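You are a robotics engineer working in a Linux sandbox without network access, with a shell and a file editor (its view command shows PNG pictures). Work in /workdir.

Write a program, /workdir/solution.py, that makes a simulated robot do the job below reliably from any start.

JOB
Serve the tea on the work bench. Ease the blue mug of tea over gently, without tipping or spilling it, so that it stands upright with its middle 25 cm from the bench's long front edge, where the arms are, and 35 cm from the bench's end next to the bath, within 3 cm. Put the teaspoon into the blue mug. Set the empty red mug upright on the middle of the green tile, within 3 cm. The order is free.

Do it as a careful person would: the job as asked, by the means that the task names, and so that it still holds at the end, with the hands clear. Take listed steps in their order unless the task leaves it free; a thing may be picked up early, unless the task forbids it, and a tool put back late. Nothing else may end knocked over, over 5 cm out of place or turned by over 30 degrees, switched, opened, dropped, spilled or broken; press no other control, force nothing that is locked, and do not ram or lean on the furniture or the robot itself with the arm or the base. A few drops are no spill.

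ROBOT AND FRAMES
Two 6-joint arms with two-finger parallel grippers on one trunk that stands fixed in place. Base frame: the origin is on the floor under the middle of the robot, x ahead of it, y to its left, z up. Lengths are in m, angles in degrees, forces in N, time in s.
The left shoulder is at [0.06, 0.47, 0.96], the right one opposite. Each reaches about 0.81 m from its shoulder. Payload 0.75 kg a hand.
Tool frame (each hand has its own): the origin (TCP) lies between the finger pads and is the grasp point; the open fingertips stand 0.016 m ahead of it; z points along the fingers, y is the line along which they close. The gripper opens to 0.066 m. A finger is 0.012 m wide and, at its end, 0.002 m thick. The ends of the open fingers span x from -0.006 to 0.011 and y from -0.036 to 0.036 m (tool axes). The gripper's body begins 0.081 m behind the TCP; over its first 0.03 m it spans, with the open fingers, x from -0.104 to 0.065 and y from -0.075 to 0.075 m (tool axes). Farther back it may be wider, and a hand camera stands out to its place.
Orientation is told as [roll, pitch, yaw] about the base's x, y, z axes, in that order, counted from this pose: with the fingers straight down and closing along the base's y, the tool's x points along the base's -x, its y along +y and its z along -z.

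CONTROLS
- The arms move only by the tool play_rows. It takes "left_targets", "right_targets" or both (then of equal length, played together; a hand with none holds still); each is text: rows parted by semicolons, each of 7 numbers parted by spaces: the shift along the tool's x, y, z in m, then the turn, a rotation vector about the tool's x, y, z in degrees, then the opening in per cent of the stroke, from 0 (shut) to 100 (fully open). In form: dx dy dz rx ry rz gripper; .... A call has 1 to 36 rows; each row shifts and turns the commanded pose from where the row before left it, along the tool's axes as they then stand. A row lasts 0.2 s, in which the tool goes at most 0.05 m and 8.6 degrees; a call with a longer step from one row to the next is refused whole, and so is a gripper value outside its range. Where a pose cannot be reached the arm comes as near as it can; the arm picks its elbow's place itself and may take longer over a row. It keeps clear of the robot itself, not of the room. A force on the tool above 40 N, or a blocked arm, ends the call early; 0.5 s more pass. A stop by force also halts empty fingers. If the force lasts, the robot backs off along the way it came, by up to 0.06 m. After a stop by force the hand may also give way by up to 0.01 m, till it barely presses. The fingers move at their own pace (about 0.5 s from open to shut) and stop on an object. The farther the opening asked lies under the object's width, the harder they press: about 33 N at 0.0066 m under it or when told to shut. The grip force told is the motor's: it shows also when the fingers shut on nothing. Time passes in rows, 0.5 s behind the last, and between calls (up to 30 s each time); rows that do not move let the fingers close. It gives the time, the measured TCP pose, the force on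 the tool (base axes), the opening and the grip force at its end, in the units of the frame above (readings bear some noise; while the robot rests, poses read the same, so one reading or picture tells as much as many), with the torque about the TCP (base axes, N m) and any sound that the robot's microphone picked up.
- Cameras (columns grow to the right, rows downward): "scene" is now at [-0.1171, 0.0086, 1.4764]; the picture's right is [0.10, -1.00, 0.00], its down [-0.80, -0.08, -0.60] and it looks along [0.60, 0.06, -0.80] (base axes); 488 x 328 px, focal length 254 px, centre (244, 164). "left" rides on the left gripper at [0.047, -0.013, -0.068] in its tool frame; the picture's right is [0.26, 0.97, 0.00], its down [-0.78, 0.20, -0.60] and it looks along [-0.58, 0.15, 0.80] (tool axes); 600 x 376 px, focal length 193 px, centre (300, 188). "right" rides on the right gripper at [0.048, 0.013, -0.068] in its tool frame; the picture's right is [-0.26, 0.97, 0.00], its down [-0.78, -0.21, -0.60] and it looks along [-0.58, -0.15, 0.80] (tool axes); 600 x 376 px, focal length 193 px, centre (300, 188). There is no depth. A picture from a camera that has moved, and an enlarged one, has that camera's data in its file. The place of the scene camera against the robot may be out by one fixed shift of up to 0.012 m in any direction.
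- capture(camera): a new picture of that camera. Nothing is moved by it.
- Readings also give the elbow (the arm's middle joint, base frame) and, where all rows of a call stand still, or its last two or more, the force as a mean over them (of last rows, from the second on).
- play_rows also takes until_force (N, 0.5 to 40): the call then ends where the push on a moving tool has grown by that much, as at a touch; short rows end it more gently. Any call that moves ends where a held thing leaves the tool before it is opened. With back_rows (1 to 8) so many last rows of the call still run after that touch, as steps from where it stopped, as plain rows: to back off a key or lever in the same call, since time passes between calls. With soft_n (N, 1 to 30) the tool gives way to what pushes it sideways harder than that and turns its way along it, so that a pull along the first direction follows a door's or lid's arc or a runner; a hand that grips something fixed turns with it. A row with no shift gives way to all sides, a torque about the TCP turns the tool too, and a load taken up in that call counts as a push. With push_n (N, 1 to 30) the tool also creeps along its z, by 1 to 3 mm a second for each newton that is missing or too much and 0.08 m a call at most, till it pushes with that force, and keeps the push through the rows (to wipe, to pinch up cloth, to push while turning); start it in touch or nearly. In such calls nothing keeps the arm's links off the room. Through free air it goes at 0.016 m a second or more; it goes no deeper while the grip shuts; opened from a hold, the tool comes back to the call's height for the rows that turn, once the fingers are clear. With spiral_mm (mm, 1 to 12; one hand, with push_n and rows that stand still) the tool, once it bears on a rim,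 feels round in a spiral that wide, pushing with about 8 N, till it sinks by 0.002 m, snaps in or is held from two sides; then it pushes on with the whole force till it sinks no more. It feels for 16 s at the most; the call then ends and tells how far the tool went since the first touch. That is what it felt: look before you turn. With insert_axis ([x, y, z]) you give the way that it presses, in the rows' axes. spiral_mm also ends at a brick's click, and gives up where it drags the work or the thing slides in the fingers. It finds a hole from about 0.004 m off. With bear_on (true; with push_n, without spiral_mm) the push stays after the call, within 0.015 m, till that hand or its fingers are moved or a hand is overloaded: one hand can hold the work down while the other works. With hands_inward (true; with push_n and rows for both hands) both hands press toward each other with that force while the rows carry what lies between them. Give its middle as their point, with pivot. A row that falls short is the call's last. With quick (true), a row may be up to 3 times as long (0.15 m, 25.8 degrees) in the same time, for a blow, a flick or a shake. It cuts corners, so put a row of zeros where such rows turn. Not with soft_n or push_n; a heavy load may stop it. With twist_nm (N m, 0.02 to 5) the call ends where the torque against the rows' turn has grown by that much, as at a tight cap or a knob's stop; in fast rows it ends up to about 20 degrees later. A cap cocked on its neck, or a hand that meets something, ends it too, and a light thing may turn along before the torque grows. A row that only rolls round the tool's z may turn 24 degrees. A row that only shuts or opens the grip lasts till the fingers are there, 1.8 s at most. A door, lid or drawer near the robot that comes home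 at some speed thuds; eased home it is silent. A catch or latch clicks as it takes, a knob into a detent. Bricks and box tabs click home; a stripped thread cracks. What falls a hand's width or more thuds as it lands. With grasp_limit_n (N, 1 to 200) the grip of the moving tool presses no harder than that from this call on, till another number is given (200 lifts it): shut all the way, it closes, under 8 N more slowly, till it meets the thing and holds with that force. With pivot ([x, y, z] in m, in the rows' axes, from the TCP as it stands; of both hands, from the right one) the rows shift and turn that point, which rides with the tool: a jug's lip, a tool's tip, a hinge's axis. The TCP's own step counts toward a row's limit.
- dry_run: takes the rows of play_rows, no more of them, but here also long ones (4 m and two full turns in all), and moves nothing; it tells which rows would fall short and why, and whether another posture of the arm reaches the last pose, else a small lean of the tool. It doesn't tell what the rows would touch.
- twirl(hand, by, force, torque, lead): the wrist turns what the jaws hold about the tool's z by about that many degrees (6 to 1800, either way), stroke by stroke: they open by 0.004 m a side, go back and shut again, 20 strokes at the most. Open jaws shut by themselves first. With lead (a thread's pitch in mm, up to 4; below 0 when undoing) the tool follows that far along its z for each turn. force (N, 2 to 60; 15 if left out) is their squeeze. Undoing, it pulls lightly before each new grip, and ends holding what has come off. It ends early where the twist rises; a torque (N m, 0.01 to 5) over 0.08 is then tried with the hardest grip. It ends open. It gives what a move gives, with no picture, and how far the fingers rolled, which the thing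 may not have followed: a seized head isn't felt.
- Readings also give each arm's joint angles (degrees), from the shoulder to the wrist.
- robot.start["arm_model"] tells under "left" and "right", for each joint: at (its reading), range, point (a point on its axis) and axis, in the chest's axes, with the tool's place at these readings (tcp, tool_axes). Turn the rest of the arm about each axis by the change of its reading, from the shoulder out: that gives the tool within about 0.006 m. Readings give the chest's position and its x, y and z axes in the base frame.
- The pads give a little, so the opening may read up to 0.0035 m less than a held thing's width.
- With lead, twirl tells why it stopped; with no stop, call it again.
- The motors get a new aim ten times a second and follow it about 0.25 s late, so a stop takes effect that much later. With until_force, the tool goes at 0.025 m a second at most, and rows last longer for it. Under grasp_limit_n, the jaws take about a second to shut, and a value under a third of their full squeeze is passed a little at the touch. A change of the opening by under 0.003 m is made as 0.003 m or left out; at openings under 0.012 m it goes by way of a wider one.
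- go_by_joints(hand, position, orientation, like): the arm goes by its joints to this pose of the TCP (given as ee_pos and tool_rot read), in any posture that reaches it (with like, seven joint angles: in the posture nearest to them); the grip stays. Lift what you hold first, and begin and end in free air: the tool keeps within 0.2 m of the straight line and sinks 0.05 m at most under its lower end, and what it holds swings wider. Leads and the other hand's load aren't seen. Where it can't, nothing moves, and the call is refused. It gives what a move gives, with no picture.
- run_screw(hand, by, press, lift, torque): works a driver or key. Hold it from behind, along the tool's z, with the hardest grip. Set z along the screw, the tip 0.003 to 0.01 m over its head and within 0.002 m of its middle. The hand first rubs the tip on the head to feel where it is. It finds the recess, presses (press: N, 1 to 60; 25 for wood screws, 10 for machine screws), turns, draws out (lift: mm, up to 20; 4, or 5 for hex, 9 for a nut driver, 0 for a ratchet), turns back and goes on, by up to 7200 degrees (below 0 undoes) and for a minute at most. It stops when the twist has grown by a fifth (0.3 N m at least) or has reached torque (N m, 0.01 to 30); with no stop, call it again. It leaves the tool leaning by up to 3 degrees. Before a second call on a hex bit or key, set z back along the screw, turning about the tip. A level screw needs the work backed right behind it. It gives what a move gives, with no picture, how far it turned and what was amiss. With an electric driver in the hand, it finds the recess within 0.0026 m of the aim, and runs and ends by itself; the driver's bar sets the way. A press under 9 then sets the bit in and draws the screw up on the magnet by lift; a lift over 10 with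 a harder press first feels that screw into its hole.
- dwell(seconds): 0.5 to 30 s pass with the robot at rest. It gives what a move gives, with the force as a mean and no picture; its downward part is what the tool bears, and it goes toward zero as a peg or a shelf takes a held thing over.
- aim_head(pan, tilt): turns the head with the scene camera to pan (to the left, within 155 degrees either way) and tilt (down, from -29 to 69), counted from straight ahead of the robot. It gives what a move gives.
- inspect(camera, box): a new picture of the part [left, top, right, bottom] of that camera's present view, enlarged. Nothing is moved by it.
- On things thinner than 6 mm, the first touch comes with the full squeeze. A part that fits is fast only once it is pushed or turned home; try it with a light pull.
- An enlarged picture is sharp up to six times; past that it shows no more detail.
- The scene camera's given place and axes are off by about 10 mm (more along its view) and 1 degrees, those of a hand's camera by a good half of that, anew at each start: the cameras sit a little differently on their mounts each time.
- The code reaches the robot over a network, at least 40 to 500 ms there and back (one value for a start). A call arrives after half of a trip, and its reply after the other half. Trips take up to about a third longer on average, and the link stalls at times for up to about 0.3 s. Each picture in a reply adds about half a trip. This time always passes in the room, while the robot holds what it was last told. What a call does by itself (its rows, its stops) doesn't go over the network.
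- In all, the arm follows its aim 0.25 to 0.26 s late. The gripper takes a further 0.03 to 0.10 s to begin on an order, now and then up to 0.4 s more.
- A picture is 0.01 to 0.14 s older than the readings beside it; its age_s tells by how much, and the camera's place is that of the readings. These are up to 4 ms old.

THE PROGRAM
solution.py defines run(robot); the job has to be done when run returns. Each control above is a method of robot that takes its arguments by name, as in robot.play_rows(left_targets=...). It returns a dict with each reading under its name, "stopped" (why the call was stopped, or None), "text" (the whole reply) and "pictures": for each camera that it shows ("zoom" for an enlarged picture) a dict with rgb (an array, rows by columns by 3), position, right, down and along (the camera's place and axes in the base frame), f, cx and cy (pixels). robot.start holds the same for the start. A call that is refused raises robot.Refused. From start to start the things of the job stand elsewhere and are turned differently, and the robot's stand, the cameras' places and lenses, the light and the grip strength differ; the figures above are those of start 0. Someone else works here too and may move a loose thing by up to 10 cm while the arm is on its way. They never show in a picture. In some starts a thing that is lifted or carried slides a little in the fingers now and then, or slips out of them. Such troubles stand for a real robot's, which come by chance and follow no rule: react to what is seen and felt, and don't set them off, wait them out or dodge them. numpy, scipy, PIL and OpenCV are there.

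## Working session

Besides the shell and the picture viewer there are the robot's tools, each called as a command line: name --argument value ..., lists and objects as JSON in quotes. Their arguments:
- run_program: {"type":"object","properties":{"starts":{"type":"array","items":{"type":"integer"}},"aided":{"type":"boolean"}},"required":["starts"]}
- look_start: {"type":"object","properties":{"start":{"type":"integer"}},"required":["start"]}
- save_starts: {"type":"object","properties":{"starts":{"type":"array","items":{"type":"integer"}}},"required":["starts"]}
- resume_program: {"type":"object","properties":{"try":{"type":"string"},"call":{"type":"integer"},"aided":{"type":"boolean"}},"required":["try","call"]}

Start 0 reads:
time_s: 0.0
left_ee_pos: [0.275, 0.2238, 1.1424]
left_tool_rot: [0.4, 0.3, 0.0]
left_wrist_force: [-0.6, 0.5, 0.0]
left_ft_torque: [-0.07, -0.02, 0.0]
left_width: 0.066
left_grip_force: 0.1
left_joint angles: [48.9, -3.9, 0.0, 78.6, 0.0, 105.8, 48.8]
left_elbow: [0.0859, 0.44, 1.2631]
right_ee_pos: [0.3005, -0.4705, 1.158]
right_tool_rot: [-0.1, 0.5, -0.2]
right_wrist_force: [0.4, -0.5, -0.1]
right_ft_torque: [-0.02, -0.02, 0.01]
right_width: 0.066
right_grip_force: 0.0
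right_joint angles: [0.0, -19.2, 0.0, 90.7, -0.1, 109.0, 0.1]
right_elbow: [0.018, -0.4701, 1.2633]
chest position: [0.0001, -0.0001, 0.9599]
chest axes: [[1.0, 0.0, 0.0], [0.0, 1.0, 0.0], [0.0, 0.0, 1.0]]
head pan, tilt: [5.5, 53.1]
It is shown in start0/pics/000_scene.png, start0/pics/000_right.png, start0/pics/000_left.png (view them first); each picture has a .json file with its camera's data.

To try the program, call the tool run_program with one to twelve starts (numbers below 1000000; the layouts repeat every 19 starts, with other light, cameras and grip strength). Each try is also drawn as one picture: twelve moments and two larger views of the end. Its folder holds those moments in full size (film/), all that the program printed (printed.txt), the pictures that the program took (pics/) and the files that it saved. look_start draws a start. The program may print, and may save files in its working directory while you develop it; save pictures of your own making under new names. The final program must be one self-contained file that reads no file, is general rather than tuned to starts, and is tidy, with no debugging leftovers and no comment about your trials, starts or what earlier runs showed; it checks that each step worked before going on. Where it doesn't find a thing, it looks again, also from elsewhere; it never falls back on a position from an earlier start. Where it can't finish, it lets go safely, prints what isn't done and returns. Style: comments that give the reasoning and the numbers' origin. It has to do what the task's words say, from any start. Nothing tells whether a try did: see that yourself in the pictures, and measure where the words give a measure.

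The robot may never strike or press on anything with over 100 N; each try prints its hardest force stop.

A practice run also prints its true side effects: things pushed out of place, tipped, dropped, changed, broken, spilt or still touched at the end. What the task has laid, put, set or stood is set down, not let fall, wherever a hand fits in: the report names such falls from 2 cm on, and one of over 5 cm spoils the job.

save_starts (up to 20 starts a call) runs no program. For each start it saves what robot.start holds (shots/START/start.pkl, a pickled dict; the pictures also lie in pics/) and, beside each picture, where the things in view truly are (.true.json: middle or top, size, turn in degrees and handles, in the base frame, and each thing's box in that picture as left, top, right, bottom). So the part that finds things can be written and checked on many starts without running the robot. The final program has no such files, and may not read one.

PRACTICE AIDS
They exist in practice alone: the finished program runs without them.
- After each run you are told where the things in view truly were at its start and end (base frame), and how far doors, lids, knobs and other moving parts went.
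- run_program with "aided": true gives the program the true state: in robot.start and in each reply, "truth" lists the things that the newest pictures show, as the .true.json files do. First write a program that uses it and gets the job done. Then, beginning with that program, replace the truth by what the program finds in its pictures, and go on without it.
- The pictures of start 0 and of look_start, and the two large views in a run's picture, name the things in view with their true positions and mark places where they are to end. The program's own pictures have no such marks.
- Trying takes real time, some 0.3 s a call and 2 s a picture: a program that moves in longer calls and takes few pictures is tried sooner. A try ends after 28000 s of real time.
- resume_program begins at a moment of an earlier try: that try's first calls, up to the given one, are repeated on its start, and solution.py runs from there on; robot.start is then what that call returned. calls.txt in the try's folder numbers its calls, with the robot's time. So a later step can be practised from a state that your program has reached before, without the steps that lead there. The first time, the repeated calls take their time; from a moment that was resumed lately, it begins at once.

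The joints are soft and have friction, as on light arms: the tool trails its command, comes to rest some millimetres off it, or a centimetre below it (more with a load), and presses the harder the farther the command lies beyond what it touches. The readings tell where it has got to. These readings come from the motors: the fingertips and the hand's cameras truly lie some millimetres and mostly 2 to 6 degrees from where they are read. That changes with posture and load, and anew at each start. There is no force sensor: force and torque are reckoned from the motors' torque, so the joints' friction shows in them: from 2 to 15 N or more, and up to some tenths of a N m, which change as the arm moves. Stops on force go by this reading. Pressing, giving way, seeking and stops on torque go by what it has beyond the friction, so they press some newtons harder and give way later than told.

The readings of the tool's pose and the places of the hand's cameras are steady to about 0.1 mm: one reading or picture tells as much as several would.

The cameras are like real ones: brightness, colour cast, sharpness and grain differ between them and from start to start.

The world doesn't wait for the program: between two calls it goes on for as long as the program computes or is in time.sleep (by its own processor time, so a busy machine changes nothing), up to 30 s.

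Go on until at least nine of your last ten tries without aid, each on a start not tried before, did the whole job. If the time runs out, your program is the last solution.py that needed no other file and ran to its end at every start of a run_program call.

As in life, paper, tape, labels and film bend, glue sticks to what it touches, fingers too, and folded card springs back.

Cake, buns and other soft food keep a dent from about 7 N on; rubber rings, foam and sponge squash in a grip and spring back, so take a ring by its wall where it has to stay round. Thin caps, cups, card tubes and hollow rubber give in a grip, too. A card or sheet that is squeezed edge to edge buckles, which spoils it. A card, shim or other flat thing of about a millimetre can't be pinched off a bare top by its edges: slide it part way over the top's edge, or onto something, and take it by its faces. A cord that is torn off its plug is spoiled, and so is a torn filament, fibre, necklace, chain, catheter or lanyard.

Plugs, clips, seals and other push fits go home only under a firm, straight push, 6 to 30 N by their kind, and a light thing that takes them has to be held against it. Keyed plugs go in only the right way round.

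```bash
cd /workdir; ls -laR . | head -50; cat start0/pics/*.json; nproc; free -g; python3 -c "import cv2, scipy, numpy; print(cv2.__version__, scipy.__version__, numpy.__version__)"
```

```text
.:
total 16
drwxr-xr-x  4 agent agent 4096 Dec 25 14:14 .
drwxr-xr-x 22 root  root  4096 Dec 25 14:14 ..
drwxr-xr-x  2 agent agent 4096 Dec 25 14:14 pics
drwxr-xr-x  3 agent agent 4096 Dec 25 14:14 start0

./pics:
total 8
drwxr-xr-x 2 agent agent 4096 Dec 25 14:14 .
drwxr-xr-x 4 agent agent 4096 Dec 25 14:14 ..

./start0:
total 12
drwxr-xr-x 3 agent agent 4096 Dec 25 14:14 .
drwxr-xr-x 4 agent agent 4096 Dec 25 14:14 ..
drwxr-xr-x 2 agent agent 4096 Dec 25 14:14 pics

./start0/pics:
total 868
drwxr-xr-x 2 agent agent   4096 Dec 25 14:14 .
drwxr-xr-x 3 agent agent   4096 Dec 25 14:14 ..
-rw-r--r-- 1 agent agent    197 Jan  1  1970 000_left.json
-rw-r--r-- 1 agent agent 316167 Jan  1  1970 000_left.png
-rw-r--r-- 1 agent agent    201 Jan  1  1970 000_right.json
-rw-r--r-- 1 agent agent 304340 Jan  1  1970 000_right.png
-rw-r--r-- 1 agent agent    199 Jan  1  1970 000_scene.json
-rw-r--r-- 1 agent agent 239500 Jan  1  1970 000_scene.png
{"position": [0.2275, 0.2115, 1.2099], "right": [-0.2547, 0.967, 0.0099], "down": [0.7789, 0.1991, 0.5947], "along": [0.5731, 0.1591, -0.8038], "f": 193.0, "cx": 300.0, "cy": 188.0, "age_s": 0.014}{"position": [0.2537, -0.4568, 1.2259], "right": [0.2604, 0.9655, -0.0026], "down": [0.7795, -0.2086, 0.5907], "along": [0.5698, -0.1558, -0.8069], "f": 193.0, "cx": 300.0, "cy": 188.0, "age_s": 0.035}{"position": [-0.1171, 0.0086, 1.4764], "right": [0.0958, -0.9954, 0.0], "down": [-0.7955, -0.0766, -0.6011], "along": [0.5983, 0.0576, -0.7992], "f": 253.7, "cx": 244.0, "cy": 164.0, "age_s": 0.045}2
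               total        used        free      shared  buff/cache   available
Mem:               3           0           3           0           0           3
Swap:              0           0           0
4.12.0 1.16.1 2.3.5
```

View /workdir/start0/pics/000_scene.png

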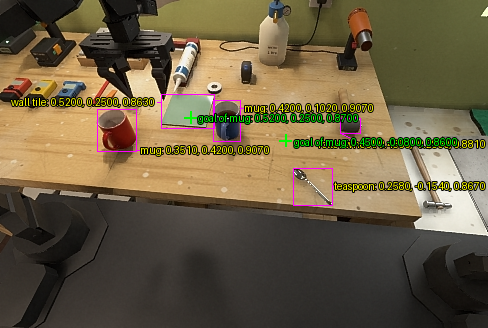

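View /workdir/start0/pics/000_right.png

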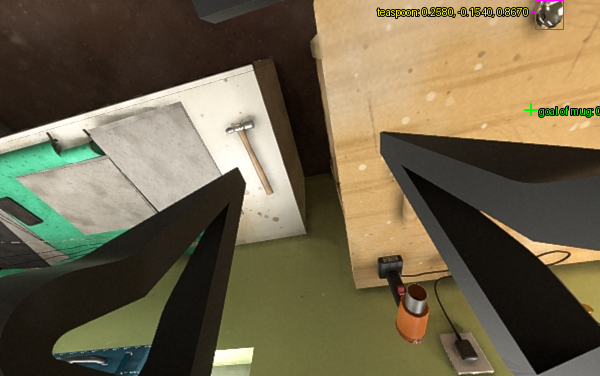

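View /workdir/start0/pics/000_left.png

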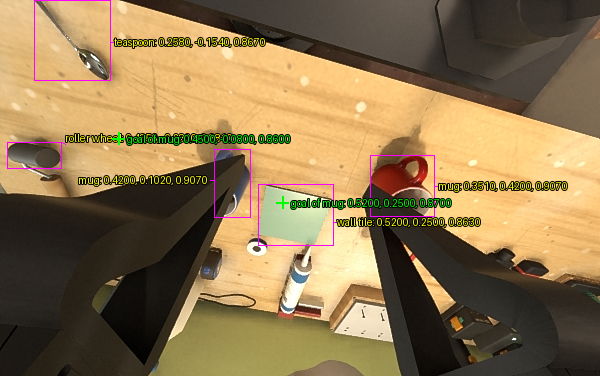

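save_starts --starts '[0,1,2,3,4,5,6,7,8,9,10,11,12,13,14,15,16,17,18]'

```text
shots/0: start.pkl, pics/000_scene.true.json, pics/000_right.true.json, pics/000_left.true.json
shots/1: start.pkl, pics/000_scene.true.json, pics/000_right.true.json, pics/000_left.true.json
shots/2: start.pkl, pics/000_scene.true.json, pics/000_right.true.json, pics/000_left.true.json
shots/3: start.pkl, pics/000_scene.true.json, pics/000_right.true.json, pics/000_left.true.json
shots/4: start.pkl, pics/000_scene.true.json, pics/000_right.true.json, pics/000_left.true.json
shots/5: start.pkl, pics/000_scene.true.json, pics/000_right.true.json, pics/000_left.true.json
shots/6: start.pkl, pics/000_scene.true.json, pics/000_right.true.json, pics/000_left.true.json
shots/7: start.pkl, pics/000_scene.true.json, pics/000_right.true.json, pics/000_left.true.json
shots/8: start.pkl, pics/000_scene.true.json, pics/000_right.true.json, pics/000_left.true.json
shots/9: start.pkl, pics/000_scene.true.json, pics/000_right.true.json, pics/000_left.true.json
shots/10: start.pkl, pics/000_scene.true.json, pics/000_right.true.json, pics/000_left.true.json
shots/11: start.pkl, pics/000_scene.true.json, pics/000_right.true.json, pics/000_left.true.json
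shots/12: start.pkl, pics/000_scene.true.json, pics/000_right.true.json, pics/000_left.true.json
shots/13: start.pkl, pics/000_scene.true.json, pics/000_right.true.json, pics/000_left.true.json
shots/14: start.pkl, pics/000_scene.true.json, pics/000_right.true.json, pics/000_left.true.json
shots/15: start.pkl, pics/000_scene.true.json, pics/000_right.true.json, pics/000_left.true.json
shots/16: start.pkl, pics/000_scene.true.json, pics/000_right.true.json, pics/000_left.true.json
shots/17: start.pkl, pics/000_scene.true.json, pics/000_right.true.json, pics/000_left.true.json
shots/18: start.pkl, pics/000_scene.true.json, pics/000_right.true.json, pics/000_left.true.json
```

```bash
cd /workdir; ls shots/0 shots/0/pics; cat shots/0/pics/*.true.json; python3 -c "
import pickle, numpy as np
d=pickle.load(open('shots/0/start.pkl','rb'))
for k,v in d.items():
    if k=='pictures':
        for c,p in v.items(): print(c,{a:(b if a!='rgb' else b.shape) for a,b in p.items()})
    else: print(repr(k),repr(v))
"
```

```text
shots/0:
pics
start.pkl

shots/0/pics:
000_left.json
000_left.png
000_left.true.json
000_right.json
000_right.png
000_right.true.json
000_scene.json
000_scene.png
000_scene.true.json
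{"time_s": 0.0, "things": [{"name": "mug", "centre": [0.42, 0.102, 0.907], "size": [0.116, 0.078, 0.095], "yaw": 180.0, "tilt": 0, "foot_top_z": [0.86, 0.955], "handles": [[0.366, 0.102, 0.915]], "box": [214, 149, 250, 217]}, {"name": "work bench", "top": [0.59, 0.42, 0.86], "size": [0.74, 1.66], "yaw": -180.0}, {"name": "teaspoon", "centre": [0.258, -0.154, 0.867], "size": [0.14, 0.029, 0.014], "yaw": 45.0, "tilt": 0, "foot_top_z": [0.86, 0.874], "handles": [[0.244, -0.168, 0.867]], "box": [34, 0, 110, 80]}, {"name": "mug", "centre": [0.351, 0.42, 0.907], "size": [0.116, 0.078, 0.095], "yaw": 180.0, "tilt": 0, "foot_top_z": [0.86, 0.955], "handles": [[0.297, 0.42, 0.915]], "box": [370, 155, 434, 216]}, {"name": "wall tile", "centre": [0.52, 0.25, 0.863], "size": [0.15, 0.15, 0.007], "yaw": -180.0, "tilt": 0, "foot_top_z": [0.86, 0.867], "box": [258, 184, 333, 245]}, {"name": "roller wheel", "centre": [0.485, -0.28, 0.881], "moves": "turns", "axis": [0.0, -1.0, -0.01], "pivot": [0.485, -0.28, 0.881], "now": 0.0, "shut_open": [0.0, 360.0], "box": [7, 142, 61, 168]}]}{"time_s": 0.0, "things": [{"name": "mug", "centre": [0.42, 0.102, 0.907], "size": [0.116, 0.078, 0.095], "yaw": 180.0, "tilt": 0, "foot_top_z": [0.86, 0.955], "handles": [[0.366, 0.102, 0.915]]}, {"name": "work bench", "top": [0.59, 0.42, 0.86], "size": [0.74, 1.66], "yaw": -180.0}, {"name": "teaspoon", "centre": [0.258, -0.154, 0.867], "size": [0.14, 0.029, 0.014], "yaw": 45.0, "tilt": 0, "foot_top_z": [0.86, 0.874], "handles": [[0.244, -0.168, 0.867]], "box": [535, 0, 563, 29]}, {"name": "mug", "centre": [0.351, 0.42, 0.907], "size": [0.116, 0.078, 0.095], "yaw": 180.0, "tilt": 0, "foot_top_z": [0.86, 0.955], "handles": [[0.297, 0.42, 0.915]]}, {"name": "wall tile", "centre": [0.52, 0.25, 0.863], "size": [0.15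, 0.15, 0.007], "yaw": -180.0, "tilt": 0, "foot_top_z": [0.86, 0.867]}, {"name": "roller wheel", "centre": [0.485, -0.28, 0.881], "moves": "turns", "axis": [0.0, -1.0, -0.01], "pivot": [0.485, -0.28, 0.881], "now": 0.0, "shut_open": [0.0, 360.0]}]}{"time_s": 0.0, "things": [{"name": "mug", "centre": [0.42, 0.102, 0.907], "size": [0.116, 0.078, 0.095], "yaw": 180.0, "tilt": 0, "foot_top_z": [0.86, 0.955], "handles": [[0.366, 0.102, 0.915]], "box": [213, 100, 240, 141]}, {"name": "work bench", "top": [0.59, 0.42, 0.86], "size": [0.74, 1.66], "yaw": -180.0}, {"name": "teaspoon", "centre": [0.258, -0.154, 0.867], "size": [0.14, 0.029, 0.014], "yaw": 45.0, "tilt": 0, "foot_top_z": [0.86, 0.874], "handles": [[0.244, -0.168, 0.867]], "box": [293, 168, 332, 205]}, {"name": "mug", "centre": [0.351, 0.42, 0.907], "size": [0.116, 0.078, 0.095], "yaw": 180.0, "tilt": 0, "foot_top_z": [0.86, 0.955], "handles": [[0.297, 0.42, 0.915]], "box": [97, 109, 136, 151]}, {"name": "wall tile", "centre": [0.52, 0.25, 0.863], "size": [0.15, 0.15, 0.007], "yaw": -180.0, "tilt": 0, "foot_top_z": [0.86, 0.867], "box": [161, 94, 214, 128]}, {"name": "roller wheel", "centre": [0.485, -0.28, 0.881], "moves": "turns", "axis": [0.0, -1.0, -0.01], "pivot": [0.485, -0.28, 0.881], "now": 0.0, "shut_open": [0.0, 360.0], "box": [340, 118, 360, 133]}]}'stopped' None
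'text' 'time_s: 0.0\nleft_ee_pos: [0.275, 0.2238, 1.1424]\nleft_tool_rot: [0.4, 0.3, 0.0]\nleft_wrist_force: [-0.6, 0.5, 0.0]\nleft_ft_torque: [-0.07, -0.02, 0.0]\nleft_width: 0.066\nleft_grip_force: 0.1\nleft_joint angles: [48.9, -3.9, 0.0, 78.6, 0.0, 105.8, 48.8]\nleft_elbow: [0.0859, 0.44, 1.2631]\nright_ee_pos: [0.3005, -0.4705, 1.158]\nright_tool_rot: [-0.1, 0.5, -0.2]\nright_wrist_force: [0.4, -0.5, -0.1]\nright_ft_torque: [-0.02, -0.02, 0.01]\nright_width: 0.066\nright_grip_force: 0.0\nright_joint angles: [0.0, -19.2, 0.0, 90.7, -0.1, 109.0, 0.1]\nright_elbow: [0.018, -0.4701, 1.2633]\nchest position: [0.0001, -0.0001, 0.9599]\nchest axes: [[1.0, 0.0, 0.0], [0.0, 1.0, 0.0], [0.0, 0.0, 1.0]]\nhead pan, tilt: [5.5, 53.1]'
'time_s' 0.0
'left_ee_pos' [0.275, 0.2238, 1.1424]
'left_tool_rot' [0.4, 0.3, 0.0]
'left_wrist_force' [-0.6, 0.5, 0.0]
'left_ft_torque' [-0.07, -0.02, 0.0]
'left_width' 0.066
'left_grip_force' 0.1
'left_joint angles' [48.9, -3.9, 0.0, 78.6, 0.0, 105.8, 48.8]
'left_elbow' [0.0859, 0.44, 1.2631]
'right_ee_pos' [0.3005, -0.4705, 1.158]
'right_tool_rot' [-0.1, 0.5, -0.2]
'right_wrist_force' [0.4, -0.5, -0.1]
'right_ft_torque' [-0.02, -0.02, 0.01]
'right_width' 0.066
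'right_grip_force' 0.0
'right_joint angles' [0.0, -19.2, 0.0, 90.7, -0.1, 109.0, 0.1]
'right_elbow' [0.018, -0.4701, 1.2633]
'chest position' [0.0001, -0.0001, 0.9599]
'chest axes' [[1.0, 0.0, 0.0], [0.0, 1.0, 0.0], [0.0, 0.0, 1.0]]
'head pan, tilt' [5.5, 53.1]
scene {'position': array([-0.1171,  0.0086,  1.4764]), 'right': array([ 0.0958, -0.9954,  0.    ]), 'down': array([-0.7955, -0.0766, -0.6011]), 'along': array([ 0.5983,  0.0576, -0.7992]), 'f': 253.7, 'cx': 244.0, 'cy': 164.0, 'age_s': 0.045, 'rgb': (328, 488, 3)}
right {'position': array([ 0.2537, -0.4568,  1.2259]), 'right': array([ 0.2604,  0.9655, -0.0026]), 'down': array([ 0.7795, -0.2086,  0.5907]), 'along': array([ 0.5698, -0.1558, -0.8069]), 'f': 193.0, 'cx': 300.0, 'cy': 188.0, 'age_s': 0.035, 'rgb': (376, 600, 3)}
left {'position': array([0.2275, 0.2115, 1.2099]), 'right': array([-0.2547,  0.967 ,  0.0099]), 'down': array([0.7789, 0.1991, 0.5947]), 'along': array([ 0.5731,  0.1591, -0.8038]), 'f': 193.0, 'cx': 300.0, 'cy': 188.0, 'age_s': 0.014, 'rgb': (376, 600, 3)}
'arm_model' {'left': {'at': [48.88, -3.86, 0.0, 78.65, -0.03, 105.78, 48.8], 'range': [[-175.0, 175.0], [-104.0, 70.0], [0.0, 0.0], [2.0, 178.0], [-175.0, 175.0], [-105.0, 126.0], [-175.0, 175.0]], 'point': [[0.06, 0.47, -0.048], [0.06, 0.47, 0.0], [0.06, 0.47, 0.0], [0.0858, 0.4405, 0.3033], [0.2127, 0.2951, 0.3558], [0.2762, 0.2224, 0.382], [0.2755, 0.2232, 0.2773]], 'axis': [[0.0, 0.0, -1.0], [0.7533, 0.6577, 0.0], [0.0, 0.0, 0.0], [0.7533, 0.6577, 0.0], [-0.6346, 0.7269, -0.2624], [0.7532, 0.6578, 0.0005], [0.0061, -0.0077, 1.0]], 'slides': [False, False, False, False, False, False, False], 'tcp': [0.275, 0.2239, 0.1823], 'tool_axes': [[-1.0, 0.0005, 0.0053], [0.0005, 1.0, 0.0077], [-0.0053, 0.0077, -1.0]]}, 'right': {'at': [-0.02, -19.18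, 0.0, 90.75, -0.11, 108.97, 0.11], 'range': [[-175.0, 175.0], [-104.0, 70.0], [0.0, 0.0], [2.0, 178.0], [-175.0, 175.0], [-105.0, 126.0], [-175.0, 175.0]], 'point': [[0.06, -0.47, -0.0481], [0.06, -0.47, 0.0], [0.06, -0.47, 0.0], [0.0177, -0.47, 0.3029], [0.2074, -0.4701, 0.3662], [0.3023, -0.4701, 0.3978], [0.3013, -0.4703, 0.2931]], 'axis': [[0.0, 0.0, 1.0], [0.0004, 1.0, 0.0], [0.0, 0.0, 0.0], [0.0004, 1.0, 0.0], [0.9487, -0.0003, 0.3163], [0.0009, 1.0, -0.0017], [-0.0092, -0.0017, -1.0]], 'slides': [False, False, False, False, False, False, False], 'tcp': [0.3005, -0.4704, 0.1981], 'tool_axes': [[-1.0, 0.0036, 0.0084], [0.0036, 1.0, -0.0018], [-0.0084, -0.0017, -1.0]]}}
```

```bash
cd /workdir; mkdir -p dev; cat > dev/mont.py <<'E'
import pickle, numpy as np, cv2, sys
def load(s): return pickle.load(open(f'/workdir/shots/{s}/start.pkl','rb'))
for name,ss in (('a',range(0,6)),('b',range(6,12)),('c',range(12,18))):
    ims=[]
    for s in ss:
        im=np.ascontiguousarray(load(s)['pictures']['scene']['rgb'][:,:,::-1])
        im=cv2.resize(im,None,fx=1.6,fy=1.6,interpolation=cv2.INTER_CUBIC)
        cv2.putText(im,str(s),(5,500),0,1,(0,255,255),2); ims.append(im)
    cv2.imwrite(f'/workdir/dev/m_{name}.png',np.vstack([np.hstack(ims[i:i+2]) for i in (0,2,4)]))
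E
python3 dev/mont.py
```

```text
(no output)
```

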